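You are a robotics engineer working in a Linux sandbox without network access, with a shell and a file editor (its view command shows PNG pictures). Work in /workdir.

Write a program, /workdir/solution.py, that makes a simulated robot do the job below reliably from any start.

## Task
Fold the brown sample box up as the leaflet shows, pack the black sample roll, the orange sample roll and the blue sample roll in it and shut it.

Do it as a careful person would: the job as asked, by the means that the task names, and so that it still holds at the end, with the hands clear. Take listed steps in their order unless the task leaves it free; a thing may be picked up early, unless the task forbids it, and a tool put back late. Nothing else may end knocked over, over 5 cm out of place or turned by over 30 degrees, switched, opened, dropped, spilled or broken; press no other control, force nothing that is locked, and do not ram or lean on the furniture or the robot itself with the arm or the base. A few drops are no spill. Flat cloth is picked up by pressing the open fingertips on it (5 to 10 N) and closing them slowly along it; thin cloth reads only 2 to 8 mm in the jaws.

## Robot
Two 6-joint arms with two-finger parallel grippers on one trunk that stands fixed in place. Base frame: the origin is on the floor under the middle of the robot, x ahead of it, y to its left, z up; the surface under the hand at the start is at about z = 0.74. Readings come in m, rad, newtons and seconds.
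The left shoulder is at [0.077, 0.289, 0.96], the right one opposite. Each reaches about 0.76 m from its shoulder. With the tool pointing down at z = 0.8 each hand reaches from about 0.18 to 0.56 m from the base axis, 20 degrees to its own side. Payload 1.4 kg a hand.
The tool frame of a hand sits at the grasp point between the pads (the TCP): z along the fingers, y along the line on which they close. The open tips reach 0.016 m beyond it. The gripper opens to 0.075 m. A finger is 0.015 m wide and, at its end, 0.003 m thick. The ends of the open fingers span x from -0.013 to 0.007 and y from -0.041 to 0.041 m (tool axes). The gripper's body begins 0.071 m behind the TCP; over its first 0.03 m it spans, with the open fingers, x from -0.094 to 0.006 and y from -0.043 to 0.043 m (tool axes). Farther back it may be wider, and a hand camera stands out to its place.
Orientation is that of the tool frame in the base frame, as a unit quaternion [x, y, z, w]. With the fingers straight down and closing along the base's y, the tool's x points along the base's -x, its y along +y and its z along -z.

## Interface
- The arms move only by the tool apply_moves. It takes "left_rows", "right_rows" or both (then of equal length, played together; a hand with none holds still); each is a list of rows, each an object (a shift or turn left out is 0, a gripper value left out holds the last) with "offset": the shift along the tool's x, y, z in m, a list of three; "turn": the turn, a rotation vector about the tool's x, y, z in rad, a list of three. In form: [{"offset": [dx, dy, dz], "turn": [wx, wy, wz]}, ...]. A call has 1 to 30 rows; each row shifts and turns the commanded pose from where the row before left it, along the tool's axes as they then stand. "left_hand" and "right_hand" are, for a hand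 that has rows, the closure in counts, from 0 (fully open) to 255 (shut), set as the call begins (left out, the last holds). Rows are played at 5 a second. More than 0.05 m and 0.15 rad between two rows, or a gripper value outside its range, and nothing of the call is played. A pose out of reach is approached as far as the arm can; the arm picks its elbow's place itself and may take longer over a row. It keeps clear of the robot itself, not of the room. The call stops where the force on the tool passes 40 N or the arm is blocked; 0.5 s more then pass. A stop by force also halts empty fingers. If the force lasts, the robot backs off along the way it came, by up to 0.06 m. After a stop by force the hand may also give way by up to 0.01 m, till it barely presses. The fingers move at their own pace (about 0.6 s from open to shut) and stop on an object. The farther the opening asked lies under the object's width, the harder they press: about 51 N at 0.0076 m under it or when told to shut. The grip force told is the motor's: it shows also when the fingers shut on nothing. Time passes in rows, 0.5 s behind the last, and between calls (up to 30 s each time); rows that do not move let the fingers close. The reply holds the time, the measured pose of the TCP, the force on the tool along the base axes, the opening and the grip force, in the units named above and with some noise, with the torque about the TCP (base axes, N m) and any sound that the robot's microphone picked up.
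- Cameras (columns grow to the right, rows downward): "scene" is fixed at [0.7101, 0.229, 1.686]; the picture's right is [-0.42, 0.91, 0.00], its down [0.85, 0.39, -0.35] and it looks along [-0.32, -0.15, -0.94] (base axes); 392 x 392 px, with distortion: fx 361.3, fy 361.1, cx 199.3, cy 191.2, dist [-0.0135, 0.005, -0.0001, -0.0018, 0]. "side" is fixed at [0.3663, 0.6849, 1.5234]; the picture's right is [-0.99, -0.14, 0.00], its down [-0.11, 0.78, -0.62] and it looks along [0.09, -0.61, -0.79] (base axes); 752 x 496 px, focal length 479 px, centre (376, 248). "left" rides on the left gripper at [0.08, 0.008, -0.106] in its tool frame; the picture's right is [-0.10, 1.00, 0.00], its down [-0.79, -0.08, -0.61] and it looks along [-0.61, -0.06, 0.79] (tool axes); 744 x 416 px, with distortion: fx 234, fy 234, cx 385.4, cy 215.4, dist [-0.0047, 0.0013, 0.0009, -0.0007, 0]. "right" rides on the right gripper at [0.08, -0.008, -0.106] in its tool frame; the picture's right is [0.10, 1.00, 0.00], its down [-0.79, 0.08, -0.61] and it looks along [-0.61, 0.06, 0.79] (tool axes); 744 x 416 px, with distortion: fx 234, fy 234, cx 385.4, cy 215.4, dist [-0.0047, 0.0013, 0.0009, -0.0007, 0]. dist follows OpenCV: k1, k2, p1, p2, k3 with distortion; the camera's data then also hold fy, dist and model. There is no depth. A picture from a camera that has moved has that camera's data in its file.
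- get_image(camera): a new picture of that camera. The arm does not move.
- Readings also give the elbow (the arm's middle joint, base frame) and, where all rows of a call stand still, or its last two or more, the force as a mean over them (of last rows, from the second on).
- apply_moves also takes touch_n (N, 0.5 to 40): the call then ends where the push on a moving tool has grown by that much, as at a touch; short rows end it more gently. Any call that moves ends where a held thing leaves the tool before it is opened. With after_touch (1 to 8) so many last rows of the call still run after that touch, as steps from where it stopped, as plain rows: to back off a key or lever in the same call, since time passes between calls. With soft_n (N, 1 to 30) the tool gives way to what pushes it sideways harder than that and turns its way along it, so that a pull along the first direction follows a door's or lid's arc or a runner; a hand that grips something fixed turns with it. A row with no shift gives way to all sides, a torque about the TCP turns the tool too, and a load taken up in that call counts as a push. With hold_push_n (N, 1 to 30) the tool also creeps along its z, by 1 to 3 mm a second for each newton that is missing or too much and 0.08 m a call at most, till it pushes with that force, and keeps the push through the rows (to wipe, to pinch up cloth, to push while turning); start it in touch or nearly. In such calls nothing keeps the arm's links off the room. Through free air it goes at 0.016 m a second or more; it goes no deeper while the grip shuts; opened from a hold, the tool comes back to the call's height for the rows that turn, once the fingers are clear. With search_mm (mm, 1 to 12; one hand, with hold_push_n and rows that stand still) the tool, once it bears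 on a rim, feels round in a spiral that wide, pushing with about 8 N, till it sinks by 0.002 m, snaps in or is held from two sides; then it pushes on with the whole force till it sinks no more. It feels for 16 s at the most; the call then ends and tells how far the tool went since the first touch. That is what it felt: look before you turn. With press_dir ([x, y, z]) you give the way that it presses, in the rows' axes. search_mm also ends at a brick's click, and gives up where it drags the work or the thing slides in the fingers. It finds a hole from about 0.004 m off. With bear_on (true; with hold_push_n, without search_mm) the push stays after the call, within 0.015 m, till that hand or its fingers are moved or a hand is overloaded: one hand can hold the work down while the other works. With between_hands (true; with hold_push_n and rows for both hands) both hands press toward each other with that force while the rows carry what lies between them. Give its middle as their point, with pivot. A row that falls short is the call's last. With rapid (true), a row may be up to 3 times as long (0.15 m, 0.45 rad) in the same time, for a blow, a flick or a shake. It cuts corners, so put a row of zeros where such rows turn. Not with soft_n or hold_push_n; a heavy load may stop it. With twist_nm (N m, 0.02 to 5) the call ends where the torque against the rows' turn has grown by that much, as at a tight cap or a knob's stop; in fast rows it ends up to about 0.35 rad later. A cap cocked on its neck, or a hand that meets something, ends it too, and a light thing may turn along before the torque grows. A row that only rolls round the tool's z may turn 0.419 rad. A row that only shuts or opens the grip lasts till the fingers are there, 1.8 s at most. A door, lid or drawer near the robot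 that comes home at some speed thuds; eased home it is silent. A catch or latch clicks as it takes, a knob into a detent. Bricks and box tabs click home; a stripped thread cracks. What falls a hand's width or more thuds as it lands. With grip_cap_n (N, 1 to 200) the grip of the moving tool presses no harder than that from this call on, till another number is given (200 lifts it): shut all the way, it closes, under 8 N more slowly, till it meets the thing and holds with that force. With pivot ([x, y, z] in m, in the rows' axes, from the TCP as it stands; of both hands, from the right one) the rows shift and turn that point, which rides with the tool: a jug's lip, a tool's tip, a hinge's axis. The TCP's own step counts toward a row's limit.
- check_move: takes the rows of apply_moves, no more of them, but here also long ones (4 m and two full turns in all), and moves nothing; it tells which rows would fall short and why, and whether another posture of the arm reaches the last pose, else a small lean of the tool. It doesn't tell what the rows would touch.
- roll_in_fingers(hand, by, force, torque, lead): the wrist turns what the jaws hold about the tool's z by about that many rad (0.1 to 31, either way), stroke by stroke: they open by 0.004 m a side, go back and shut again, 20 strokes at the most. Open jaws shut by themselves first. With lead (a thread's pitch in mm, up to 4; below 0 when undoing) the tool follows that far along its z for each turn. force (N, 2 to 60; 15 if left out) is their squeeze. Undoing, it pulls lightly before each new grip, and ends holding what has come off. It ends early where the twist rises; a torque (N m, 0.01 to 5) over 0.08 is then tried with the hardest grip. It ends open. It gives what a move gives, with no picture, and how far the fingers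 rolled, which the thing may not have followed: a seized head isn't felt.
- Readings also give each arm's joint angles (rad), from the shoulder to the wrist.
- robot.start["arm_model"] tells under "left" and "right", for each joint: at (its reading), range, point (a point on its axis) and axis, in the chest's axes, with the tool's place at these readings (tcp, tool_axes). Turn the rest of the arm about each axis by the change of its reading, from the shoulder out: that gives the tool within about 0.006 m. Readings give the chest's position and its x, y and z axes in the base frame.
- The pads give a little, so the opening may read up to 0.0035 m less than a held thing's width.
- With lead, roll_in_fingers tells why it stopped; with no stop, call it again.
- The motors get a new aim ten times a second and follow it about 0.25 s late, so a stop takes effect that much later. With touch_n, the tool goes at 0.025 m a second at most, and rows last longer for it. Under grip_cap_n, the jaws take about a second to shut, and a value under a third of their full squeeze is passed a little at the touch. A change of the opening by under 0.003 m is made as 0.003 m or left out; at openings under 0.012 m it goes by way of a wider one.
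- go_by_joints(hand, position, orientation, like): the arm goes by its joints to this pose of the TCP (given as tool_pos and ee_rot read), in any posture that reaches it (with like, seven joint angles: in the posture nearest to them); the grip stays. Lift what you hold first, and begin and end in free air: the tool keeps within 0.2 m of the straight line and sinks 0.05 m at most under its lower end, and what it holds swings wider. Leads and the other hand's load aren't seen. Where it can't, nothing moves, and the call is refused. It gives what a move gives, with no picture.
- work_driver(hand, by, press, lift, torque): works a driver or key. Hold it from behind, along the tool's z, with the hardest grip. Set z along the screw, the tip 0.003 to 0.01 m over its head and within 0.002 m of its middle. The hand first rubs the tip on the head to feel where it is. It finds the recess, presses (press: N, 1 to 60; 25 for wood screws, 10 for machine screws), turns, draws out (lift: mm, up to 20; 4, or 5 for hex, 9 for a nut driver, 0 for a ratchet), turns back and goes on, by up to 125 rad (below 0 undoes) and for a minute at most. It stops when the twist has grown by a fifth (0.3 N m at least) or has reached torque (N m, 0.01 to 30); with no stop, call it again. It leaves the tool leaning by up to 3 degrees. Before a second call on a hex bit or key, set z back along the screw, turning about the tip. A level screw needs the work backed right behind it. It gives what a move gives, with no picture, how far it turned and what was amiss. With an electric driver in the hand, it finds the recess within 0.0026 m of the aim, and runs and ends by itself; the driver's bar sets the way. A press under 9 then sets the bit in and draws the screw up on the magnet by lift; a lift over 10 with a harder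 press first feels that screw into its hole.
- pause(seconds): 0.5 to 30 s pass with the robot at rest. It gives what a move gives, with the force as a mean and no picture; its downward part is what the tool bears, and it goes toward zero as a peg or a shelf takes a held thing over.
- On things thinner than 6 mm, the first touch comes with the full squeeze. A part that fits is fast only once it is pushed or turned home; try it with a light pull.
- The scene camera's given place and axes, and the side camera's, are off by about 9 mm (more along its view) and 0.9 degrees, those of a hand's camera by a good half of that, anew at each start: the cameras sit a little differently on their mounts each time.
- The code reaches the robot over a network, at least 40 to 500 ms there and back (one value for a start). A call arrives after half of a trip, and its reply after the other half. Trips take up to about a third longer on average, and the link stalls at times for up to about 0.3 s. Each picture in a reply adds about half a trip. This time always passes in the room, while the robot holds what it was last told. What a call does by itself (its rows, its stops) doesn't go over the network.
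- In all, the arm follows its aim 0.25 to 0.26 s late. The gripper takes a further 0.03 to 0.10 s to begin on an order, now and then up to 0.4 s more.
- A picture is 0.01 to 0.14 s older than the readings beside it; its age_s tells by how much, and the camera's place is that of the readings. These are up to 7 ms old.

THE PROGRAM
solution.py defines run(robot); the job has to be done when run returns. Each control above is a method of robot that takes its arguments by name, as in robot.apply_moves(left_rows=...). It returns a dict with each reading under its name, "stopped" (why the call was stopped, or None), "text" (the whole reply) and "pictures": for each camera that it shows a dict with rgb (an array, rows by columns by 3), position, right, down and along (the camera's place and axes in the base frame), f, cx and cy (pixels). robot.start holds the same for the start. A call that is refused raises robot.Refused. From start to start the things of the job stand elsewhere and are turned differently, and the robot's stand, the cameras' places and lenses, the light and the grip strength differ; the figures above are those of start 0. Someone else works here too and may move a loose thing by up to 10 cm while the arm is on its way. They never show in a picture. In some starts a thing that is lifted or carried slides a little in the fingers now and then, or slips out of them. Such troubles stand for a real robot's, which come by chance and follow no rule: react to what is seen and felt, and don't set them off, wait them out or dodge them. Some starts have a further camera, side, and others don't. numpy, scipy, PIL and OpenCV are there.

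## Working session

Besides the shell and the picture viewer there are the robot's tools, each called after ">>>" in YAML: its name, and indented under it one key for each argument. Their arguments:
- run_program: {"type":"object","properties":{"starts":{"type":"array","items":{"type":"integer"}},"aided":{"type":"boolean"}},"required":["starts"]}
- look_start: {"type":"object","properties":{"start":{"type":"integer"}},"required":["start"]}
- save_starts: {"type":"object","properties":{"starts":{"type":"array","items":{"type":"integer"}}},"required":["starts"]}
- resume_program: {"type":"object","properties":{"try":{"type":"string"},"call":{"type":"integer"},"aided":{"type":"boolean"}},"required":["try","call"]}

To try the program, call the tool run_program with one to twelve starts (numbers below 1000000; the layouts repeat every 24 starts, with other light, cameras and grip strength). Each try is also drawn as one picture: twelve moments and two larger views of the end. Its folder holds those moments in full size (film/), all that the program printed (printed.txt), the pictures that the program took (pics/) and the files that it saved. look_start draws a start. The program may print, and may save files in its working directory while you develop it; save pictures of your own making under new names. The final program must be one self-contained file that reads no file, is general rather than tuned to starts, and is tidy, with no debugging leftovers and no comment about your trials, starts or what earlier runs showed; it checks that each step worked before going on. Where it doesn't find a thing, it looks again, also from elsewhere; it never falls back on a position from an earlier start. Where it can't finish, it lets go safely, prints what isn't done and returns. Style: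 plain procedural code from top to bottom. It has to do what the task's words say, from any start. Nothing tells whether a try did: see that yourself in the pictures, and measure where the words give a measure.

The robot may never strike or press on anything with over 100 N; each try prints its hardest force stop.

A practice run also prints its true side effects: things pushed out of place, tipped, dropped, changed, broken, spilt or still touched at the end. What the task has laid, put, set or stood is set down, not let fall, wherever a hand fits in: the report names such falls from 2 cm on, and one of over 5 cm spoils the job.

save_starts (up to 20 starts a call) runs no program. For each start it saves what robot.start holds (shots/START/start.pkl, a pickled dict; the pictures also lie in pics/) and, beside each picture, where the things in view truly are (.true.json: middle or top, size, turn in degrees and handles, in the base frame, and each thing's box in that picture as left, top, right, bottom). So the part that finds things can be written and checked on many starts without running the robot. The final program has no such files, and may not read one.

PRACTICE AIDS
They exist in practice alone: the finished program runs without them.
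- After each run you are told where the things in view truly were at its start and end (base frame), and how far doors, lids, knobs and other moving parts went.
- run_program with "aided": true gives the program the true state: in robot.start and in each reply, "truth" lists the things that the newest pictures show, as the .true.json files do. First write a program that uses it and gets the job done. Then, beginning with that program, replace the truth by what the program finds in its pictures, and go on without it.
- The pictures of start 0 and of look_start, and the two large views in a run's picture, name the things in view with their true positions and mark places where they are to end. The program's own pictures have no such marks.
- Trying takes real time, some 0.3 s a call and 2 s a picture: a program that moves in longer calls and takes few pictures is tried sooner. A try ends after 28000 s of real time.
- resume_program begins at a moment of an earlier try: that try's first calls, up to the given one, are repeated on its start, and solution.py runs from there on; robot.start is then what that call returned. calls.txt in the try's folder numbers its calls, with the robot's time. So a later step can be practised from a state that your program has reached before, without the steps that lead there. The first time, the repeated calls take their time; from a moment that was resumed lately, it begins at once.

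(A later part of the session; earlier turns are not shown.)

```bash
cd /workdir; cat src/c_see.py
```

```text
# ------------------------------------------------------------------ pictures

MAT_TINT = np.array([-0.23, 0.16])
FINGER = np.array([(.006, 0, .016), (-.005, 0, .016), (.006, .0025, .016), (-.005, .0025, .016), (.007, .008, -.014),
                   (.008, .026, -.056), (.008, 0, -.056), (-.052, 0, -.032), (-.052, .012, -.032), (-.052, .026, -.056),
                   (-.052, 0, -.056)])
GRIPPER_BODY = np.array([(x, y, z) for x in (-.094, .008) for y in (-.045, .045) for z in (-.067, -.16)])


def ramp(values, zero, one):
    return np.clip((values - zero) / (one - zero), 0, 1)


def view_of(camera, shot=None):
    """A picture with its camera. Tint and light are told against the green mat's, as the camera first showed it."""
    shot = shot or now.robot.get_image(camera=camera)['pictures'][camera]
    colour = np.log(cv2.GaussianBlur(shot['rgb'].astype(np.float32), (0, 0), 0.8) + 2)
    tint, light = -np.diff(colour, axis=2), colour.mean(2)
    if camera not in now.cast:
        green = (tint[..., 0] < -0.1) & (tint[..., 1] > 0)
        now.cast[camera] = np.float32(np.median(tint[green], 0) - MAT_TINT), np.median(light[green])
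    tint, light = tint - now.cast[camera][0], light - now.cast[camera][1]
    red, yellow = tint[..., 0], tint[..., 1]
    card = ramp(red, 0.03, 0.11) * ramp(yellow, 0.13, 0.2) * ramp(red, 0.48, 0.38) * ramp(light, -2.2, -1.6)
    mat = ramp(red, -0.05, -0.12) * ramp(yellow, 0, 0.07) * ramp(light, -2.2, -1.6)
    grey = np.log(np.exp(light) + 0.15)
    grain = np.sqrt(cv2.cornerMinEigenVal(grey, 5).clip(0))
    return SimpleNamespace(
        pose=pose_of(shot['position'], np.c_[shot['right'], shot['down'], shot['along']]),
        focus=np.array([shot['f'], shot.get('fy', shot['f'])]), middle=np.array([shot['cx'], shot['cy']]),
        bend=np.array(shot.get('dist', np.zeros(5))), tint=tint, light=light, grey=grey, card=card, mat=mat,
        other=np.maximum(mat, (1 - card) * ramp(light, -0.5, -0.2)), clear=np.ones_like(light),
        grain=cv2.GaussianBlur(grain, (0, 0), 1))


def project(view, points):
    local = (points - view.pose[:3, 3]) @ view.pose[:3, :3]
    flat = local[..., :2] / np.maximum(local[..., 2:], 1e-3)
    square = np.minimum((flat ** 2).sum(-1, keepdims=True), 4)
    skew = view.bend[[3, 2]]
    flat = flat * (1 + view.bend[0] * square + view.bend[1] * square ** 2 + 2 * flat @ skew[:, None]) + square * skew
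    return flat * view.focus + view.middle


def sample(image, pixels):
    """The image's values at these pixels; 0 outside it."""
    rows = np.float32(np.clip(pixels, -9, 9999).reshape(-1, 2))
    rows = np.resize(rows, (len(rows) // 1000 + 1, 1000, 2))
    values = cv2.remap(image, rows, None, cv2.INTER_LINEAR).reshape(-1, *image.shape[2:])
    return values[:pixels.size // 2].reshape(pixels.shape[:-1] + image.shape[2:])


def blot(view, image, points, grow=0):
    """Set the image to 0 where a convex body is, given by its corners."""
    points = points[(points - view.pose[:3, 3]) @ view.pose[:3, 2] > 0.01]
    if len(points):
        outline = cv2.convexHull(np.int32(np.clip(project(view, points), -9999, 9999)))
        cv2.fillConvexPoly(image, outline, 0)
        cv2.polylines(image, [outline], True, 0, 2 * grow + 1)


def gripper_parts(pose, width):
    return [carried(pose, part) for part in (GRIPPER_BODY, FINGER + Y * width / 2, (FINGER + Y * width / 2) * [1, -1, 1])]


def holds_roll(hand):
    return 0.042 < opening(hand) < 0.056 and now.reply[hand + '_grasp_force'] > 5


def hide_arms(view, camera):
    """Mark where the picture shows the robot itself."""
    ball = Rotation.create_group('O').apply([0.95, 0.45, 0.2])
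    for hand in SIGN:
        for part in gripper_parts(reading(hand) @ shift(now.tips[hand]), opening(hand)):
            blot(view, view.clear, part, 3 if hand == camera else 8)
        if holds_roll(hand):
            blot(view, view.clear, carried(reading(hand), now.tips[hand] + 0.7 * TIP) + 0.033 * ball)
        if hand != camera:
            wrist, knuckle, _, elbow = posture(hand, reading(hand))[2][-4:]
            for link in ((wrist, knuckle), (knuckle, elbow), (elbow, arm_base(hand))):
                blot(view, view.clear, np.vstack([end + 0.055 * ball for end in link]))
    return view


def find_tips(hand, view):
    """How far the fingers lie, along the tool's axes, from where the camera's given place puts them."""
    marks = [((.006, .00255 + .181 * up, .016 - up), (0, .181, -1), Y) for up in np.arange(.002, .026, .0015)]
    marks += [((x, 0, .0159), X, -Y) for x in np.arange(-.0035, .0045, .001)]
    marks += [((-.0045 - up, 0, .016 - up), X + Z, -Y) for up in np.arange(.002, .014, .0015)]
    marks += [((.006, y, .016), Y, X + Z) for y in (.001, .0013, .0016)]
    points, along, out = np.array(marks).transpose(1, 0, 2)
    points, along, out = [np.vstack([each, each * [1, -1, 1]]) for each in (points + Y * opening(hand) / 2, along, out)]
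    tool = reading(hand)
    across = normals(view, *[carried(tool, points + 0.001 * way) for way in (0, along, out)])
    bright = np.exp(view.light) * (1 + np.linalg.norm(view.tint, axis=2))
    shifts = grid(*[np.arange(-0.015, 0.0151, 0.0012)] * 3)[:, None]
    pixels = project(view, carried(tool, points[::2] + shifts))
    contrast = np.log((sample(bright, pixels + 2 * across[::2]) + 0.05) / (sample(bright, pixels - 2 * across[::2]) + 0.05))
    tips = shifts[np.clip(contrast, -0.5, 0.5).mean(1).argmax(), 0]
    for reach in (4, 2.5, 2):
        pixels, steps = project(view, carried(tool, points + tips)), np.arange(-reach - 1, reach + 1.01, 0.25)
        line = sample(bright, pixels[:, None] + steps[:, None] * across[:, None])
        rise = line[:, 8:] - line[:, :-8]
        rise = np.maximum(rise - 0.6 * np.maximum(rise.max(1, keepdims=True), 0), 0) + 1e-9
        slopes = np.array([((project(view, carried(tool, points + tips + 1e-4 * way)) - pixels) * across).sum(1) / 1e-4
                           for way in np.eye(3)]).T
        tips = tips + robust_step(slopes, rise @ steps[4:-4] / rise.sum(1), 1, [0.4] * 4, np.ones(3), np.zeros(3))[0]
    return tips


def normals(view, points, along, out):
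    """Unit vectors in the picture that cross edges, which run from points to along, toward out."""
    pixels = project(view, points)
    across = (project(view, along) - pixels)[:, ::-1] * [1, -1]
    across *= np.sign(((project(view, out) - pixels) * across).sum(1, keepdims=True))
    return across / (np.linalg.norm(across, axis=1, keepdims=True) + 1e-9)


def robust_step(slopes, gaps, weights, scales, doubts, so_far):
    """Least squares that gives up on gaps much wider than the scales. The step, and the doubts that remain."""
    step = 0 * so_far
    for scale in scales:
        heeded = weights / (1 + ((gaps - slopes @ step) / scale) ** 2)
        spread = np.linalg.inv(slopes.T * heeded @ slopes + np.diag(doubts ** -2.0))
        step = spread @ (slopes.T @ (heeded * gaps) - so_far / doubts ** 2)
    return step, np.sqrt(np.diag(spread))


# ------------------------------------------------------------------ seeing the box

OUTLINE, FLUTES, STEP = range(3)


def edges_in(view, poses):
    """The edges that the camera should see of panels at these poses: outlines, fluted cuts, and steps from card to card."""
    into = inverse(poses)
    eyes = carried(into, view.pose[:3, 3])
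    to_eye = eyes[RIM_PANEL] - RIM
    cut_shown = (to_eye * RIM_OUT).sum(1) > 0
    face = Z * (np.sign(to_eye[:, 2]) * np.where(cut_shown, -CARD / 2, CARD / 2))[:, None]
    middle, edge, along, beside = [on_panels(poses, RIM_PANEL, RIM + way) for way in
                                   (0, face, face + 0.005 * RIM_ALONG, 1.8 * face + 0.0012 * RIM_OUT)]
    rays = carried(into, beside) - eyes[:, None]
    part = (CARD / 2 - eyes[:, None, 2]) / (rays[..., 2] + 1e-12)
    met = (part > 0) & (panel_at(eyes[:, None] + part[..., None] * rays) == np.arange(len(NAMES))[:, None])
    behind = (np.where(met, part, np.inf).min(0) - 1) * np.linalg.norm(to_eye, axis=1)
    across, pixels = normals(view, edge, along, beside), project(view, edge)
    lengths = np.linalg.norm(project(view, along) - pixels, axis=1)
    shown = (behind > 0.003) & (sample(view.clear, pixels) > 0.9) & (lengths > 0.4)
    fluted = FLUTED & cut_shown & (((pixels - project(view, middle)) * across).sum(1) > 0.9) & (lengths > 3)
    kinds, chosen = np.nonzero([shown & np.isinf(behind), shown & fluted, shown & ~fluted & (behind > 0.008) & (behind < 1)])
    points = np.where(kinds[:, None] == FLUTES, middle[chosen], edge[chosen])
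    pixels, across, lengths = project(view, points), across[chosen], lengths[chosen]
    between = pixels[:, None] - pixels
    aside, ahead = (between * across).sum(-1), np.abs((between * across[:, ::-1] * [1, -1]).sum(-1))
    crowd = (ramp(np.abs(aside), 4, 2) * ramp(ahead / lengths, 1, 0) * (kinds[:, None] == kinds)).sum(1)
    return SimpleNamespace(points=points, pixels=pixels, across=across, numbers=RIM_PANEL[chosen], kinds=kinds,
                           weights=np.minimum(lengths / 4, 1) / crowd * np.where(kinds == STEP, 0.6, 1))


def evidence(view, edges, steps):
    """At these steps across each edge: how much the picture bears it out, how sharply, and how much it says no."""
    def at(image, offset):
        return sample(image, edges.pixels[:, None] + (steps + offset)[:, None] * edges.across[:, None])

    inside, outside, grain = at(view.card, -2), at(view.card, 2), at(view.grain, 0)
    flutes = ramp(grain - np.minimum(at(view.grain, 8), at(view.grain, -8)), 0.004, 0.012) * np.maximum(inside, outside)
    change = np.abs(at(view.grey, 1) - at(view.grey, -1))
    step = ramp(change, 0.03, 0.1) * inside * outside
    like = np.choose(edges.kinds[:, None], [inside * at(view.other, 2), flutes, step]) * at(view.clear, 2)
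    sharp = np.choose(edges.kinds[:, None], [np.linalg.norm(at(view.tint, 0.8) - at(view.tint, -0.8), axis=-1), grain, change])
    known = np.maximum(at(view.card, 0), at(view.other, 0))
    unlike = np.choose(edges.kinds[:, None], [np.maximum(outside, at(view.other, -2)), known - flutes, 0.5 * (known - step)])
    return like, sharp, unlike.clip(0)


def fit_box(view, box, folds, doubts, reaches):
    """Draw the box's pose and folds to the edges in the picture, looking for them ever more closely."""
    spread = np.r_[[0.01] * 3, [0.05] * 3, np.radians([doubts[panel] for panel in NAMES[1:]])]
    folds, so_far, left = dict(folds), np.zeros(len(spread)), spread
    for reach in reaches:
        poses = box @ frames(folds)
        edges = edges_in(view, poses)
        steps = np.arange(-reach, reach + 0.1, 1 if reach > 6 else 0.5)
        like, sharp, _ = evidence(view, edges, steps)
        worth = np.where(like > 0.4, sharp * (1 - 0.4 * np.abs(steps) / reach), 0)
        found = (worth.max(1) > 0) & ((edges.kinds != STEP) | (reach < 5))
        if found.sum() < 12:
            break
        points, across = edges.points[found], edges.across[found]
        pull = np.stack([((project(view, points + 1e-5 * way) - edges.pixels[found]) * across).sum(1) / 1e-5
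                         for way in np.eye(3)], 1)
        creases, axes = on_panels(poses, slice(None), CREASES), np.einsum('kij,kj->ki', poses[:, :3, :3], AXES)
        turns = np.einsum('nki,ni->nk', np.cross(axes, points[:, None] - creases), pull) * CARRIES[edges.numbers[found]]
        slopes = np.c_[pull, np.cross(points - box[:3, 3], pull), turns[:, 1:]]
        weights = edges.weights[found] / (0.5 * reach + 0.5) ** 2
        step, left = robust_step(slopes, steps[worth[found].argmax(1)], weights, reach / np.array([1, 2, 4, 4]), spread, so_far)
        so_far += step
        box = pose_of(box[:3, 3] + step[:3], Rotation.from_rotvec(step[3:6]).as_matrix() @ box[:3, :3])
        folds.update({panel: folds[panel] + np.degrees(turn) for panel, turn in zip(NAMES[1:], step[6:])})
    return box, folds, dict(zip(NAMES[1:], np.degrees(left[6:])))


def agreement(view, poses):
    """How many points of panels at these poses the picture bears out, and how many it speaks against."""
    edges = edges_in(view, poses)
    like, _, unlike = evidence(view, edges, np.array([-0.7, 0.7]))
    faces = project(view, on_panels(poses, panel_at(FACE), FACE))
    return edges.weights @ like.max(1), 0.7 * edges.weights @ unlike.min(1) + sample(view.mat, faces) @ sample(view.clear, faces)


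def search_fold(view, box, folds, panel, doubt):
    """The angle of one crease that the picture bears out best, anywhere in its range."""
    angles = np.r_[folds[panel], np.arange(-35 if 'ear' in panel else -4, 125 if 'ear' in panel else 104, 2)]
    worth = [np.subtract(*agreement(view, box @ frames({**folds, panel: angle}))) for angle in angles]
    return angles[np.argmax(worth - np.minimum(((angles - folds[panel]) / doubt) ** 2 / 2, 6))]


def see_box(view, box, folds, doubts):
    """The box's pose and folds in a picture, the doubts that remain, and how well they agree with it (0 to 1)."""
    box, folds, _ = fit_box(view, box, folds, {panel: min(doubts[panel], 6) for panel in doubts}, (40, 25, 14, 8, 5))
    folds.update({panel: search_fold(view, box, folds, panel, doubts[panel]) for panel in doubts if doubts[panel] > 7})
    box, folds, doubts = fit_box(view, box, folds, doubts, (6, 4, 2.5, 2))
    fitting, against = agreement(view, box @ frames(folds))
    return box, folds, doubts, fitting / (fitting + against + 10)


def likely_places(view, places):
    """The few of these places at which the box would cover most card in the picture, and little else."""
    poses, numbers = frames(now.folds), panel_at(FACE[::5])
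    points, facing = on_panels(poses, numbers, FACE[::5]), poses[numbers, :3, 2]
    cover = (view.card - view.other) * view.clear
    worth = []
    for boxes in np.array_split(lying_at(places), len(places) // 2000 + 1):
        rays = points - carried(inverse(boxes), view.pose[:3, 3])[:, None]
        areas = np.abs((rays * facing).sum(-1)) / np.linalg.norm(rays, axis=-1) ** 3
        worth.extend((sample(cover, project(view, carried(boxes, points))) * areas).sum(1))
    worth, best = np.array(worth), []
    for _ in range(3):
        best.append(places[worth.argmax()])
        worth[distance(places, best[-1]) < 0.06] = -np.inf
    return best


def find_box(view, places):
    """The box wherever it lies among these places, as see_box tells it."""
    firm = {panel: min(doubt, 6) for panel, doubt in now.doubts.items()}
    box = max([see_box(view, lying_at(place), now.folds, firm) for place in likely_places(view, places)],
              key=lambda sight: sight[-1])[0]
    return see_box(view, box, now.folds, now.doubts)


# ------------------------------------------------------------------ seeing the rolls

ROLLS = ('black', 'orange', 'blue')
ROLL_RADIUS, ROLL_HEIGHT = 0.026, 0.025
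CIRCLE = np.array([heading(angle) for angle in range(0, 360, 15)])


def colour_of(view, roll):
    red, yellow = view.tint[..., 0], view.tint[..., 1]
    black = ramp(view.light, -0.3, -0.5) * ramp(np.hypot(red, yellow), 0.2, 0.12)
    return {'black': black, 'orange': ramp(red, 0.32, 0.42), 'blue': ramp(yellow, -0.15, -0.27) * ramp(red, 0, -0.08)}[roll] * view.clear


def find_roll(view, roll, spots):
    """Which of these spots the roll stands on, and how much it looks like that (0 to 1)."""
    def around(image, radius):
        return sample(image, project(view, spots[:, None] + radius * CIRCLE[::2] + ROLL_HEIGHT * Z))

    colour = colour_of(view, roll)
    alone = np.sort(around(view.clear - colour, 0.036), 1)[:, -7:].mean(1)
    core = around(ramp(view.tint[..., 0], 0.03, 0.1), 0.008).mean(1)
    worth = around(colour, 0.019).mean(1) * alone * (0.3 + 0.7 * core)
    return spots[worth.argmax()], worth.max()


def fit_roll(view, roll, spot):
    """The roll's foot, in height too, from its outline in a close picture."""
    colour = colour_of(view, roll)
    for reach, gap in ((0.016, 4), (0.005, 1.5)):
        rims = np.vstack([ROLL_RADIUS * CIRCLE, ROLL_RADIUS * CIRCLE + ROLL_HEIGHT * Z])
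        rims = rims[cv2.convexHull(np.float32(project(view, spot + rims)), returnPoints=False)[:, 0]]
        across = normals(view, spot + rims, spot + rims + 0.01 * np.cross(Z, rims), spot + 1.1 * (rims - 0.0125 * Z) + 0.0125 * Z)
        spots = spot + grid(*[np.linspace(-reach, reach, 13)] * 3)
        pixels = project(view, spots[:, None] + rims)
        worth = sum(sample(colour, pixels - each * across) - sample(colour, pixels + each * across) for each in (gap, gap / 3))
        spot = spots[worth.sum(1).argmax()]
    return spot
```

```bash
cd /workdir; cat src/d_look.py
```

```text
# ------------------------------------------------------------------ going through free air

def travel(hand, goal, height=0.83):
    """Up, over by the joints, by the way that leaves most room, and down."""
    start = now.command[hand]
    others = arm_balls(OTHER[hand], reading(OTHER[hand]))
    card = carried(now.box, surface(now.folds)[::2])

    def raised(pose, to):
        poses = np.array([shift(Z * rise) @ pose for rise in np.linspace(0, max(to - pose[2, 3], 0), 8)])
        return poses[max(np.cumprod(ease(hand, poses) > min(0.1, ease(hand, pose) - 0.01)).sum() - 1, 0)]

    def by_joints(a, b):
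        a, b = posture(hand, a)[0], posture(hand, b)[0]
        return [tool_pose(hand, each) for each in np.linspace(a, b, int(np.abs(b - a).max() / 0.12) + 2)]

    def worth(way):
        way = np.array([start, *way, goal])
        gaps = clearance(np.concatenate([way, [blend(a, b, 0.5) for a, b in zip(way, way[1:])]]), opening(hand), card)
        lowest = carried(way[1:-1], TIP)[:, 2].min()
        return (min(ease(hand, way[1:-1], others).min(), 0.4, (lowest - height + 0.06) / 0.05)
                - 10 * (0.03 - gaps).clip(0).sum() - 0.003 * len(way))

    ways = []
    for rise in (0, 0.05, 0.11, 0.17):
        first, last = raised(start, height + rise), raised(goal, height + rise)
        ways.append(by_joints(first, last))
        for aside in (0.15, 0.3, 0.42):
            hub = posture(hand, shift(0.34, aside * SIGN[hand], max(0.92, height + rise)) @ downward(0))[0]
            hub[5] = (posture(hand, first)[0][5] + posture(hand, last)[0][5]) / 2
            ways.append(by_joints(first, tool_pose(hand, hub)) + by_joints(tool_pose(hand, hub), last))
    move(hand, *max(ways, key=worth), goal, step=0.045)
    if np.linalg.norm(reading(hand)[:3, 3] - goal[:3, 3]) > 0.03:
        raise Stuck(f'the {hand} hand did not get where it was sent')


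def park(hand):
    aside = shift(0.28, 0.38 * SIGN[hand], 0.95) @ downward(0)
    if not np.allclose(now.command[hand], aside):
        travel(hand, aside, 0.88)


# ------------------------------------------------------------------ keeping track of the box

ANYWHERE = grid(np.arange(0.25, 0.7, 0.015), np.arange(-0.25, 0.45, 0.015), np.arange(-180, 180, 6))
NEAR_BY = grid(np.arange(-0.12, 0.121, 0.01), np.arange(-0.12, 0.121, 0.01), np.arange(-30, 31, 5))
CAMERAS = ('scene', 'left', 'right')


def picture(camera):
    view = view_of(camera)
    if camera == 'scene':
        view.pose = now.scene_fix @ view.pose
    return hide_arms(view, camera)


def levelled(seen, about):
    """The place of a box that a hand saw aslant, since the hand leans otherwise than it is read."""
    return place_of(spin(np.cross(seen[:3, 2], Z), np.degrees(1), about) @ seen)


def expect(doubt, folds):
    """Note what a move should have made of these folds, and by how many degrees that may be wrong."""
    now.folds.update(folds)
    now.doubts.update(dict.fromkeys(folds, doubt))


def look(hand, afresh=False):
    """Bring the box's pose and folds up to date by this hand's camera. False if the picture does not show them."""
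    now.view = picture(hand)
    sights = [see_box(now.view, now.seen[hand], now.folds, now.doubts)]
    if afresh and sights[0][-1] < 0.7:
        sights.append(find_box(now.view, place_of(now.box) + NEAR_BY / 2))
    seen, folds, doubts, agrees = max(sights, key=lambda sight: sight[-1])
    tool = reading(hand)[:3, 3]
    if agrees < 0.5 or np.linalg.norm(carried(seen @ inverse(now.seen[hand]), tool) - tool) > (0.05 if afresh else 0.025):
        return False
    now.seen[hand], now.folds = seen, folds
    now.doubts = {panel: min(now.doubts[panel], max(doubts[panel], 2)) for panel in doubts}
    if now.box[2, 2] > 0.99:
        now.box = lying_at(levelled(seen, tool))
    return True


def see_again(hand):
    if not look(hand, afresh=True):
        raise Stuck('the box is not where it should be')


def best_match(view, box, *choices):
    """Of these sets of folds, take on the one that the picture bears out best. Gives its number."""
    sights = [see_box(view, box, {**now.folds, **folds}, {**now.doubts, **dict.fromkeys(folds, 3)}) for folds in choices]
    best = int(np.argmax([sight[-1] for sight in sights]))
    expect(8, {panel: sights[best][1][panel] for panel in choices[best]})
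    return best


def survey():
    """With both hands aside, find the box: near its last place, or else anywhere, by any camera."""
    for hand in SIGN:
        park(hand)
    for camera, places in [('scene', place_of(now.box) + NEAR_BY), *[(camera, ANYWHERE) for camera in CAMERAS]]:
        box, folds, _, agrees = find_box(picture(camera), places)
        if agrees > 0.55:
            now.box = lying_at(place_of(box))
            now.folds.update({panel: folds[panel] for panel in folds if now.doubts[panel] > 7})
            return
    raise Stuck('no camera shows the box')


def depth_in(region):
    return CELL * (ndimage.distance_transform_edt(region) - ndimage.distance_transform_edt(~region))


def align(views):
    """Set the cameras right: the box lies at the mean of the places that they give it. Gives the views that show it."""
    sights = [(view, find_box(view, place_of(now.box) + NEAR_BY / 3)) for view in views]
    sights = [(view, sight[0]) for view, sight in sights if sight[-1] > 0.6]
    if not sights:
        raise Stuck('no camera shows the box clearly')
    places = [place_of(seen) if view.pose[2, 3] > 1.3 else levelled(seen, view.pose[:3, 3]) for view, seen in sights]
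    now.scene_fix = shift(*(np.mean(places, 0) - place_of(now.box))[:2], 0)
    now.box = now.scene_fix @ now.box
    for view, seen in sights:
        view.pose = now.box @ inverse(seen) @ view.pose
    return [view for view, _ in sights]


def chart_table(views):
    """Chart how far each spot lies inside the table's edge, and from whatever stands on it but the box and the rolls."""
    bare = np.any([sample(view.mat * view.clear, project(view, CELLS)).reshape(MAP_SHAPE) > 0.5 for view in views], 0)
    patches = ndimage.label(ndimage.binary_opening(bare, iterations=2))[0]
    if not patches.any():
        raise Stuck('no camera shows the table')
    bare = patches == np.bincount(patches[patches > 0]).argmax()
    table = np.zeros(MAP_SHAPE, np.uint8)
    cv2.fillConvexPoly(table, cv2.convexHull(cv2.findNonZero(np.uint8(bare))), 1)
    now.inside = depth_in(table > 0)
    blank = (panel_at(carried(inverse(now.box), CELLS)) < 255).reshape(MAP_SHAPE)
    hidden = np.roll(np.maximum.accumulate(table), 20, 0) * (np.arange(MAP_SHAPE[0])[:, None] >= 20) * ~bare * ~blank > 0
    standing = ndimage.binary_opening(hidden, iterations=8)
    now.apart = depth_in(~ndimage.binary_dilation(standing, np.ones((3, 3)), 3, hidden))


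# ------------------------------------------------------------------ where to work

PLACE_RANGES = np.arange(0.315, 0.53, 0.0125), np.arange(-0.045, 0.29, 0.025), np.arange(-40, 56, 5)
PLACES = grid(*PLACE_RANGES)


def room(boxes):
    """How well the box lies at these poses: firmly on the table, and clear of other things."""
    card = carried(boxes, np.vstack([corners(now.folds), surface(now.folds)[:len(RIM):8]]))
    margins = [(apart(card).min(-1) - 0.005) / 0.02, (on_map(now.inside, carried(boxes, 0.06 * Y)) - 0.025) / 0.03]
    margins += [(np.linalg.norm(card - spot, axis=-1).min(-1) - ROLL_RADIUS - 0.01) / 0.02 for spot in now.rolls.values()]
    return np.min(margins, 0)


def rate(hand, boxes, ways, near=None):
    """For each box pose and each way (a row of tool poses in the box's frame), the ease of its hardest pose."""
    return ease(hand, boxes[..., None, None, :, :] @ ways, near).min(-1)


def rank(ways):
    """The first ways are preferred; a repeated attempt shuffles that."""
    return np.linspace(0, 0.12, len(ways)) + 0.1 * min(now.attempt, 1) * np.sin(now.attempt * np.arange(len(ways)) ** 2 + 1)


def best_way(hand, ways, near=None):
    suits = np.minimum(rate(hand, now.box, ways, near), 0.6) - rank(ways)
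    return int(suits.argmax()), suits.max()


def other_arm(hand):
    return arm_balls(OTHER[hand], reading(OTHER[hand]))


def meets(boxes, hand, ways, beside=None):
    """How well box poses meet a need: a hand, its ways (best first), and maybe the other hand's pose meanwhile."""
    near = None if beside is None else arm_balls(OTHER[hand], boxes[..., None, None, :, :] @ beside)
    return (rate(hand, boxes, ways, near) - np.linspace(0, 0.12, len(ways))).max(-1)


def rate_places(*needs):
    """How well each of PLACES, and those around it, meet all the needs."""
    worth = np.minimum(room(lying_at(PLACES)), 0.6)
    for need in needs:
        worth[worth > 0] = np.minimum(worth[worth > 0], meets(lying_at(PLACES[worth > 0]), *need))
    around = ndimage.grey_erosion(worth.reshape([len(each) for each in PLACE_RANGES]),
                                  footprint=ndimage.generate_binary_structure(3, 1))
    return np.where(worth > 0, (worth + around.ravel().clip(0)) / 2, worth)


def detour(places):
    """What it costs to bring the box to these places, and from there back to the middle between the arms."""
    return 0.5 * distance(places, place_of(now.box)) + 0.3 * distance(places, (0.41, 0.07, 5))


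def better_place(*needs):
    """A place that meets the needs, or None if the box may stay where it is."""
    here = min(room(now.box), *[meets(now.box, *need) for need in needs])
    if here < 0.25:
        worth = rate_places(*needs)
        if here < min(0.6 * worth.max(), worth.max()):
            return PLACES[(worth - detour(PLACES)).argmax()]
    return None


# ------------------------------------------------------------------ moving about the box

def command_for(hand, tool, box=None):
    """The pose to ask for, so that the fingers stand at this pose in the box as the hand's own camera saw it."""
    return (now.seen[hand] if box is None else box) @ tool @ shift(-now.tips[hand])


def pushing(hand, tool, force):
    return loaded(hand, command_for(hand, tool), now.seen[hand][:3, :3] @ force)


def in_box(hand):
    return inverse(now.seen[hand]) @ reading(hand) @ shift(now.tips[hand])


def tip_in_box(hand):
    return carried(in_box(hand), TIP)


def approach(hand, tool, width, height=0.83):
    if abs(opening(hand) - width) > 0.002:
        set_jaws(hand, width, rows=1)
    now.seen[hand] = now.box
    travel(hand, command_for(hand, tool), height)
    see_again(hand)


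def withdraw(hand, rise=0.06):
    move(hand, reading(hand), shift(Z * rise) @ reading(hand))


def overlook(hand, panels, yaws=(0, 30, -30)):
    """Look at these panels from above, with no trust in the angles that they were believed to have."""
    spot = 0.6 * corners(now.folds, panels).mean(0)
    height = max(corners(now.folds)[:, 2].max() + 0.035, 0.125) - spot[2]
    ways = np.array([[tip_at(spot, downward(yaw, pitch)) @ shift(-height / cos(pitch) * Z)]
                     for pitch in (0, 15, 30) for yaw in yaws])
    if now.hold is None:
        park(OTHER[hand])
    expect(12, {panel: now.folds[panel] for panel in panels if panel in now.folds})
    approach(hand, ways[best_way(hand, ways, other_arm(hand))[0], 0], 0.075)


def stand(hand, panels, low, high=180):
    """Whether these folds all lie between two angles; if not, they get a second look from elsewhere."""
    slack = 2 * max(now.attempt - 1, 0)
    for yaws in ((0, 30, -30), (-60, 60, -40, 40)):
        overlook(hand, panels, yaws)
        if all(low - slack <= now.folds[panel] <= high + slack for panel in panels):
            return True
    return False
```

```bash
cd /workdir; cat src/e_fold.py
```

```text
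# ------------------------------------------------------------------ sliding the blank

SIDES = ('right side', 'left side')
BACK_EARS, FRONT_EARS = ('left back ear', 'right back ear'), ('left front ear', 'right front ear')


def drag_to(hand, goal):
    """Press on a side wall and its ear, which are small enough to turn on the table, and slide toward goal."""
    push, parts = 11, np.linspace(0, 1, 7)
    flattest = min(now.folds[side] for side in SIDES)
    spots = [(0.101 * su, 0.08 * sv, CARD) for su, side in zip((-1, 1), SIDES[::-1]) for sv in (-1, 1)
             if now.folds[side] < flattest + 10]
    tools = np.array([tip_at(spot, downward(yaw, pitch)) for pitch in (0, 15, -15, 28, -28) for yaw in (0, 180)
                      for spot in spots])
    start = place_of(now.box)
    boxes = lying_at(start + np.outer(parts, goal - start))
    suits = np.minimum.accumulate(rate(hand, boxes, np.stack([shift(Z * z) @ tools for z in (-0.012, 0.05)], 1)))
    reached = (suits > 0.25).sum(0)
    worth = reached + np.minimum(suits[reached - 1, np.arange(len(tools))], 0.6) - 6 * rank(tools)
    tool, count = tools[worth.argmax()], reached[worth.argmax()]
    if count < 2:
        raise Stuck('the blank lies where I cannot slide it')
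    approach(hand, shift(Z * 0.05) @ tool, 0.055)
    move(hand, command_for(hand, shift(Z * 0.01) @ tool))
    look(hand)
    move(hand, pushing(hand, tool, -push * Z), step=0.01)
    boxes = boxes[:count] @ inverse(boxes[0]) @ now.seen[hand]
    spot = carried(boxes @ tool, TIP)
    ahead = 0.3 * (spot[-1] - spot[0]) / np.linalg.norm(spot[-1] - spot[0])
    move(hand, *[loaded(hand, command_for(hand, tool, box), push * (ahead - Z)) for box in boxes[1:]],
         step=0.015, turn_step=0.07)
    for _ in range(4):
        aim, read = command_for(hand, tool, boxes[-1]), reading(hand)
        short, turn = (carried(aim, TIP) - carried(read, TIP)) * [1, 1, 0], np.degrees(turn_between(read, aim)[2])
        if np.linalg.norm(short) < 0.005 and abs(turn) < 2:
            break
        move(hand, shift(short) @ spin(Z, turn, carried(now.command[hand], TIP)) @ now.command[hand], step=0.015)
    now.box, now.seen[hand] = lying_at(place_of(boxes[-1])), boxes[-1]
    withdraw(hand, 0.07)
    see_again(hand)


def drag_for(*needs):
    for _ in range(5):
        place = better_place(*needs)
        if place is None:
            break
        park('right')
        drag_to('left', place)


# ------------------------------------------------------------------ holding the card down

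def hold_ways(u, v, headings):
    """Ways to stand the shut fingers on a spot of the card, leaning out toward one of the headings."""
    tools = np.array([tip_at((u, v, CARD), leaning(yaw, toward, lean))
                      for toward in headings for lean in (20, 30, 10) for yaw in range(0, 360, 30)])
    return np.stack([shift(Z * z) @ tools for z in (0, 0.06, -0.015)], 1)


def clear_of(ways, gaps, enough):
    """The ways whose gap is wide enough, or else those that come nearest to it."""
    return ways[gaps >= min(enough, gaps.max() - 0.001)]


def floor_holds(v):
    ways = hold_ways(0, v, 90 * np.sign(v) + np.array([0, 30, -30]))
    return clear_of(ways, clearance(ways[:, 0], 0, surface(now.folds, BACK_EARS + FRONT_EARS)), 0.005)


def hold_down(hand, ways, work, force):
    """Press the card on the table, clear of the poses at which the other hand will work."""
    tool, above, _ = ways[best_way(hand, ways, arm_balls(OTHER[hand], now.box @ work).reshape(-1, 4))[0]]
    park(OTHER[hand])
    approach(hand, above, 0)
    settle(hand, command_for(hand, shift(0.012 * Z) @ tool))
    move(hand, pushing(hand, tool, force * Z), pushing(hand, tool, force), step=0.012)


# ------------------------------------------------------------------ holding card by its faces

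BACK = shift(-0.045 * Z)
OVERBENT, SLACK = 148, 15


def grips_on(spot, headings):
    """Tool poses in the flat blank, with the fingertips at a spot and the card between the pads."""
    return np.array([tip_at((*spot, CARD / 2), pose_of((0, 0, 0), np.c_[np.cross(up, heading(h)), up, heading(h)]))
                     for h in headings for up in (Z, -Z)])


def grip_held(hand, panel):
    held = inverse(frame(panel, now.folds)) @ in_box(hand)
    return grips_on(carried(held, TIP)[:2], [np.degrees(np.arctan2(held[1, 2], held[0, 2]))])[int(held[2, 1] < 0)]


def rest_after(panel, angle):
    """Where a crease springs back to when it has been bent to this angle."""
    return np.clip(now.folds[panel], 0.61 * angle - 2, 1.39 * angle + 9)


def turning(panel, grips, first, last):
    """For each grip: backed off, at the panel, turning it from first to last, back to its rest, and backed off."""
    rest = rest_after(panel, last)
    angles = (*np.linspace(first, last, 6), (last + rest) / 2, rest)
    tools = np.array([frame(panel, {**now.folds, panel: angle}) for angle in angles]) @ grips[:, None]
    entry = tools[:, :1].copy()
    entry[..., :3, 3] += carried(frame(panel, now.folds) @ grips[:, None], TIP) - carried(entry, TIP)
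    return np.concatenate([entry @ BACK, entry, tools, tools[:, -1:] @ BACK], 1)


def take(hand, panel, tool, width=0.03):
    """Bring the open jaws over a panel, following it if it is seen elsewhere, and shut them on it."""
    grip = inverse(frame(panel, now.folds)) @ tool
    approach(hand, tool @ BACK, width)
    settle(hand, command_for(hand, frame(panel, now.folds) @ grip @ shift(-0.03 * Z)))
    look(hand)
    correct(hand, command_for(hand, frame(panel, now.folds) @ grip), 6)
    shut_on_card(hand)


def shut_on_card(hand):
    set_jaws(hand, 0, 60, 4)
    if opening(hand) < 0.001:
        raise Stuck('the fingers shut on nothing')


def let_go(hand, tool, width=0.025):
    set_jaws(hand, width)
    move(hand, command_for(hand, tool @ BACK))
    look(hand)


def overbend(hand, way, seconds, most, bent=None):
    """Lead a held panel along its way, keep it a while at the farthest, and bring it back to its rest."""
    move(hand, *[command_for(hand, tool) for tool in way[2:-3]])
    if bent:
        expect(6, bent)
        look(hand)
    correct(hand, command_for(hand, way[-4]), most)
    wait(seconds)
    move(hand, *[command_for(hand, tool) for tool in way[-3:-1]])


def carry_for(hand, tool, *needs):
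    """With the box held at this tool pose, bring it to the best place for what comes next."""
    start = place_of(now.box)
    worth = rate_places(*needs)
    places = PLACES[worth > 0]
    boxes = lying_at(start + np.array([0.33, 0.67, 1])[:, None, None] * (places - start))
    holdable = rate(hand, boxes, np.array([[tool, tool @ BACK]]))[..., 0].min(0)
    worth = np.minimum(worth[worth > 0], 2 * holdable) - detour(places)
    if len(places) and holdable[worth.argmax()] > 0:
        held = inverse(now.box) @ command_for(hand, tool)
        boxes = boxes[:, worth.argmax()]
        move(hand, *(shift(0.003 * Z) @ boxes @ held), boxes[-1] @ held, step=0.02, turn_step=0.1)
        now.box, now.seen[hand] = boxes[-1], boxes[-1] @ inverse(now.box) @ now.seen[hand]


def wall_grips(slants):
    """Grips on the standing side walls, with room for the fingers beside ears that are folded in."""
    tools = np.array([frame(side, {side: np.clip(now.folds[side], 72, 90)}) @ grip
                      for slant, v in slants for su, side in zip((1, -1), SIDES)
                      if now.folds[side] > min(max(now.folds[each] for each in SIDES) - 1, 50)
                      for grip in grips_on((0.099 * su, v), [90 + 90 * su + su * slant])])
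    ears = surface(now.folds, ['lid', *[ear for ear in BACK_EARS + FRONT_EARS if now.folds[ear] > 40]])
    return clear_of(tools, clearance(tools @ shift(0.008 * Z), 0.03, ears), 0.004)


def side_at(tool):
    return SIDES[int(tool[0, 3] < 0)]


def move_box_for(*needs):
    """Take the box by a side wall and set it where it suits the needs."""
    for _ in range(3):
        place = better_place(*needs)
        if place is None:
            break
        tools = wall_grips([(slant, v) for slant in (0, 20, -20) for v in (0.03, -0.03)])
        ways, boxes = np.stack([tools, tools @ BACK], 1), lying_at(np.linspace(place_of(now.box), place, 5))
        worth = {hand: np.minimum.accumulate(rate(hand, boxes, ways)).clip(0, 0.5).sum(0) - rank(ways) for hand in SIGN}
        hand = max(SIGN, key=lambda hand: worth[hand].max())
        tool = tools[worth[hand].argmax()]
        park(OTHER[hand])
        take(hand, side_at(tool), tool)
        carry_for(hand, tool, *needs)
        let_go(hand, tool, 0.03)


# ------------------------------------------------------------------ the side walls

WIDE = 0.034
SIDES_SQUARE = 82, 93
HEAVES = [(lean, yaw, pitch) for lean in (20, 12) for yaw, pitch in ((-90, 12), (-90, 0), (-90, 24), (90, -12), (90, -24))]
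NUDGE, HEAVE = np.array([0, 4, 10, 16, 22, 28]), np.array([3.5, 8, 15, 25, 35, 45, 55, 64])


def heaved(angle):
    """The blank, turned up about the crease of its left side wall."""
    return inverse(frame('left side', {'left side': angle}))


def edge_pad(angle, yaw, lean, pitch, up=0.0):
    """Open jaws, leant out over the right side wall; the outer pad meets its cut edge, so far up from the tip."""
    spot = carried(heaved(angle), (0.1198, 0.02, 0.0005))
    return tip_at(spot, spin(Y, lean) @ downward(yaw, pitch), TIP - up * Z - Y * sin(yaw) * WIDE / 2)


def heave_ways():
    """Above the edge; pressing on it while the blank is nudged up; under it while the blank is heaved up."""
    return np.array([[shift(0.012, 0, 0.05) @ edge_pad(0, yaw, lean, pitch),
                      *[edge_pad(angle, yaw, 12 - 0.3 * angle, pitch) for angle in NUDGE],
                      *[edge_pad(angle, yaw, lean, pitch, np.interp(angle, (4, 50), (0.012, 0.017))) for angle in HEAVE]]
                     for lean, yaw, pitch in HEAVES])


def clamp_ways():
    ways = hold_ways(-0.094, -0.03, (-135, -110, -160))
    lifted = np.vstack([carried(heaved(angle), surface({}, ['floor', 'front wall', 'inner wall'])) for angle in (35, 70)])
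    return clear_of(ways, clearance(ways[:, 0], 0, lifted), 0.004)


def nudge_blank(above, tools):
    """Friction on the cut edge lifts the blank far enough for the crease to keep it a little off the table."""
    approach('left', above, WIDE, 0.8)
    settle('left', command_for('left', shift(0.01, 0, 0.008) @ tools[0]))
    look('left')
    move('left', *[pushing('left', tools[0], force) for force in (-4 * Z, -7 * X - 3 * Z)], step=0.012)
    up = [pushing('left', tool, heaved(angle)[:3, :3] @ (Z - 7 * X)) for tool, angle in zip(tools, NUDGE)]
    move('left', *up, step=0.025)
    move('left', *up[:1:-1], command_for('left', shift(0.02 * X) @ tools[2]), step=0.02)


def heave_blank():
    """Clamp the left side wall and heave the blank up by its other edge, which ends between the left fingers."""
    ways = heave_ways()
    drag_for(('left', ways[:, ::2]), ('right', clamp_ways()))
    index = best_way('left', ways)[0]
    above, nudges, heaves = np.split(ways[index], [1, 1 + len(NUDGE)])
    hold_down('right', clamp_ways(), ways[index], -20 * Z + 3 * X)
    expect(5, {'left side': 0})
    nudge_blank(above[0], nudges)
    move('left', command_for('left', shift(0.02, 0, 0.006) @ heaves[0]))
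    move('left', pushing('left', shift(0.016 * X) @ heaves[0], -2 * Z), step=0.012)
    for tool, angle in zip(heaves, HEAVE):
        push = heaved(angle)[:3, :3] @ (Z - np.interp(angle, (15, 55), (4, 0)) * X)
        move('left', pushing('left', tool, push), step=0.015)
    shut_on_card('left')
    _, yaw, pitch = HEAVES[index]
    grip = grips_on((0.103, 0.02), [180 - pitch * sin(yaw)])[int(yaw < 0)]
    lower = [command_for('left', heaved(angle) @ frame('right side', {'right side': fold}) @ grip)
             for angle, fold in ((68, 8), (40, 38), (20, 60), (0, 82))]
    move('left', lower[0])
    wait(15)
    move('left', lower[1])
    move('right', reading('right'), command_for('right', shift(-0.01, -0.03, 0.06) @ in_box('right')))
    park('right')
    move('left', *lower[2:])
    expect(10, {'left side': 35, 'right side': 80})
    see_again('left')


def side_grips(side):
    su = np.sign(PANELS[side][1][0])
    return np.vstack([grips_on((0.102 * su, v), [90 + 90 * su + slant])
                      for slant in (0, 15, -15, 30, -30) for v in (0, -0.04)])


def side_takes(side):
    return turning(side, side_grips(side), min(now.folds[side] + SLACK, 90), 90)[:, [0, 1, 4, 7]]


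def fold_held_side(side, last):
    """Bend a side wall far past square, or back if it leans in; the table keeps the floor from following."""
    way = turning(side, grip_held('left', side)[None], 90, last)[0]
    carry_for('left', way[2], ('left', way[None, 2:]))
    overbend('left', shift(-0.002 * Z) @ way, 20 if last > 90 else 0.5, 4)
    expect(5, {side: 88})
    expect(12, {ear: -18 for ear in BACK_EARS + FRONT_EARS if PANELS[ear][0] == side})
    other_is_up = min(now.folds[each] for each in SIDES) > 70
    carry_for('left', way[-2], *(ear_needs('left', BACK_EARS) if other_is_up else
                                 [('left', side_takes(min(SIDES, key=now.folds.get)))]))
    let_go('left', way[-2])


def fold_side(side):
    last = 58 if now.folds[side] > 90 else OVERBENT + 2 * now.attempt
    move_box_for(('left', side_takes(side)))
    takes, turns = side_takes(side), turning(side, side_grips(side), 90, last)[:, [2, 5, 7]]
    suits = np.minimum(rate('left', now.box, takes), 0.4) - rank(takes)
    for i in np.argsort(-suits)[:6]:
        suits[i] += 1 + min(rate_places(('left', turns[i:i + 1])).max(), 0.4)
    park('right')
    take('left', side, takes[suits.argmax(), 1])
    move('left', *[command_for('left', tool) for tool in takes[suits.argmax(), 2:]])
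    expect(6, {side: 88})
    see_again('left')
    fold_held_side(side, last)


def fold_sides():
    crooked = [side for side in SIDES if not SIDES_SQUARE[0] <= now.folds[side] <= SIDES_SQUARE[1]]
    if now.folds['right side'] < 35:
        heave_blank()
        fold_held_side('right side', OVERBENT)
        crooked = ['left side']
    for side in crooked:
        fold_side(side)


# ------------------------------------------------------------------ the ears

def ear_ways(ear, first, last):
    su, sv = np.sign(PANELS[ear][1])
    grips = grips_on((0.099 * su, 0.113 * sv), 90 + 90 * su + su * sv * np.array([12, 0, 24, -10]))
    ways = turning(ear, grips, first, last)
    return clear_of(ways, clearance(ways[:, -4], CARD, surface(now.folds, [PANELS[ear][0]])), 0.002)


def ear_needs(hand, ears):
    return [*[(hand, ear_ways(ear, -8, OVERBENT)[:, [2, 4, 6, 7]]) for ear in ears],
            (OTHER[hand], floor_holds(-0.108 * SIGN[hand]))]


def best_ear_way(hand, ear, aim, near=None):
    """The best way to turn an ear, and how far it leads: to the aim, or as far as the wrist can in one go."""
    for last in (aim, 125, 100, 75):
        ways = ear_ways(ear, now.folds[ear] + SLACK, last)
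        index, suits = best_way(hand, ways, near)
        if suits > 0.05:
            break
    return ways[index], last


def fold_ears(hand, ears, aim, enough):
    """One hand presses the floor on the table; the other takes each ear from above and turns it far in."""
    ears = [ear for ear in ears if now.folds[ear] < enough]
    if not ears:
        return
    aim += 2 * now.attempt
    move_box_for(*ear_needs(hand, ears))
    work = np.vstack([best_ear_way(hand, ear, aim)[0] for ear in ears])
    hold_down(OTHER[hand], floor_holds(-0.108 * SIGN[hand]), work, -18 * Z)
    for ear in ears:
        for _ in range(2):
            way, last = best_ear_way(hand, ear, aim, other_arm(hand))
            rest = rest_after(ear, last)
            take(hand, ear, way[1])
            overbend(hand, way, 15 if last == aim else 0.5, 8, {ear: last})
            expect(8, {ear: rest})
            let_go(hand, way[-2])
            if last == aim:
                break
    withdraw(hand, 0.02)
    park(hand)
    withdraw(OTHER[hand])
```

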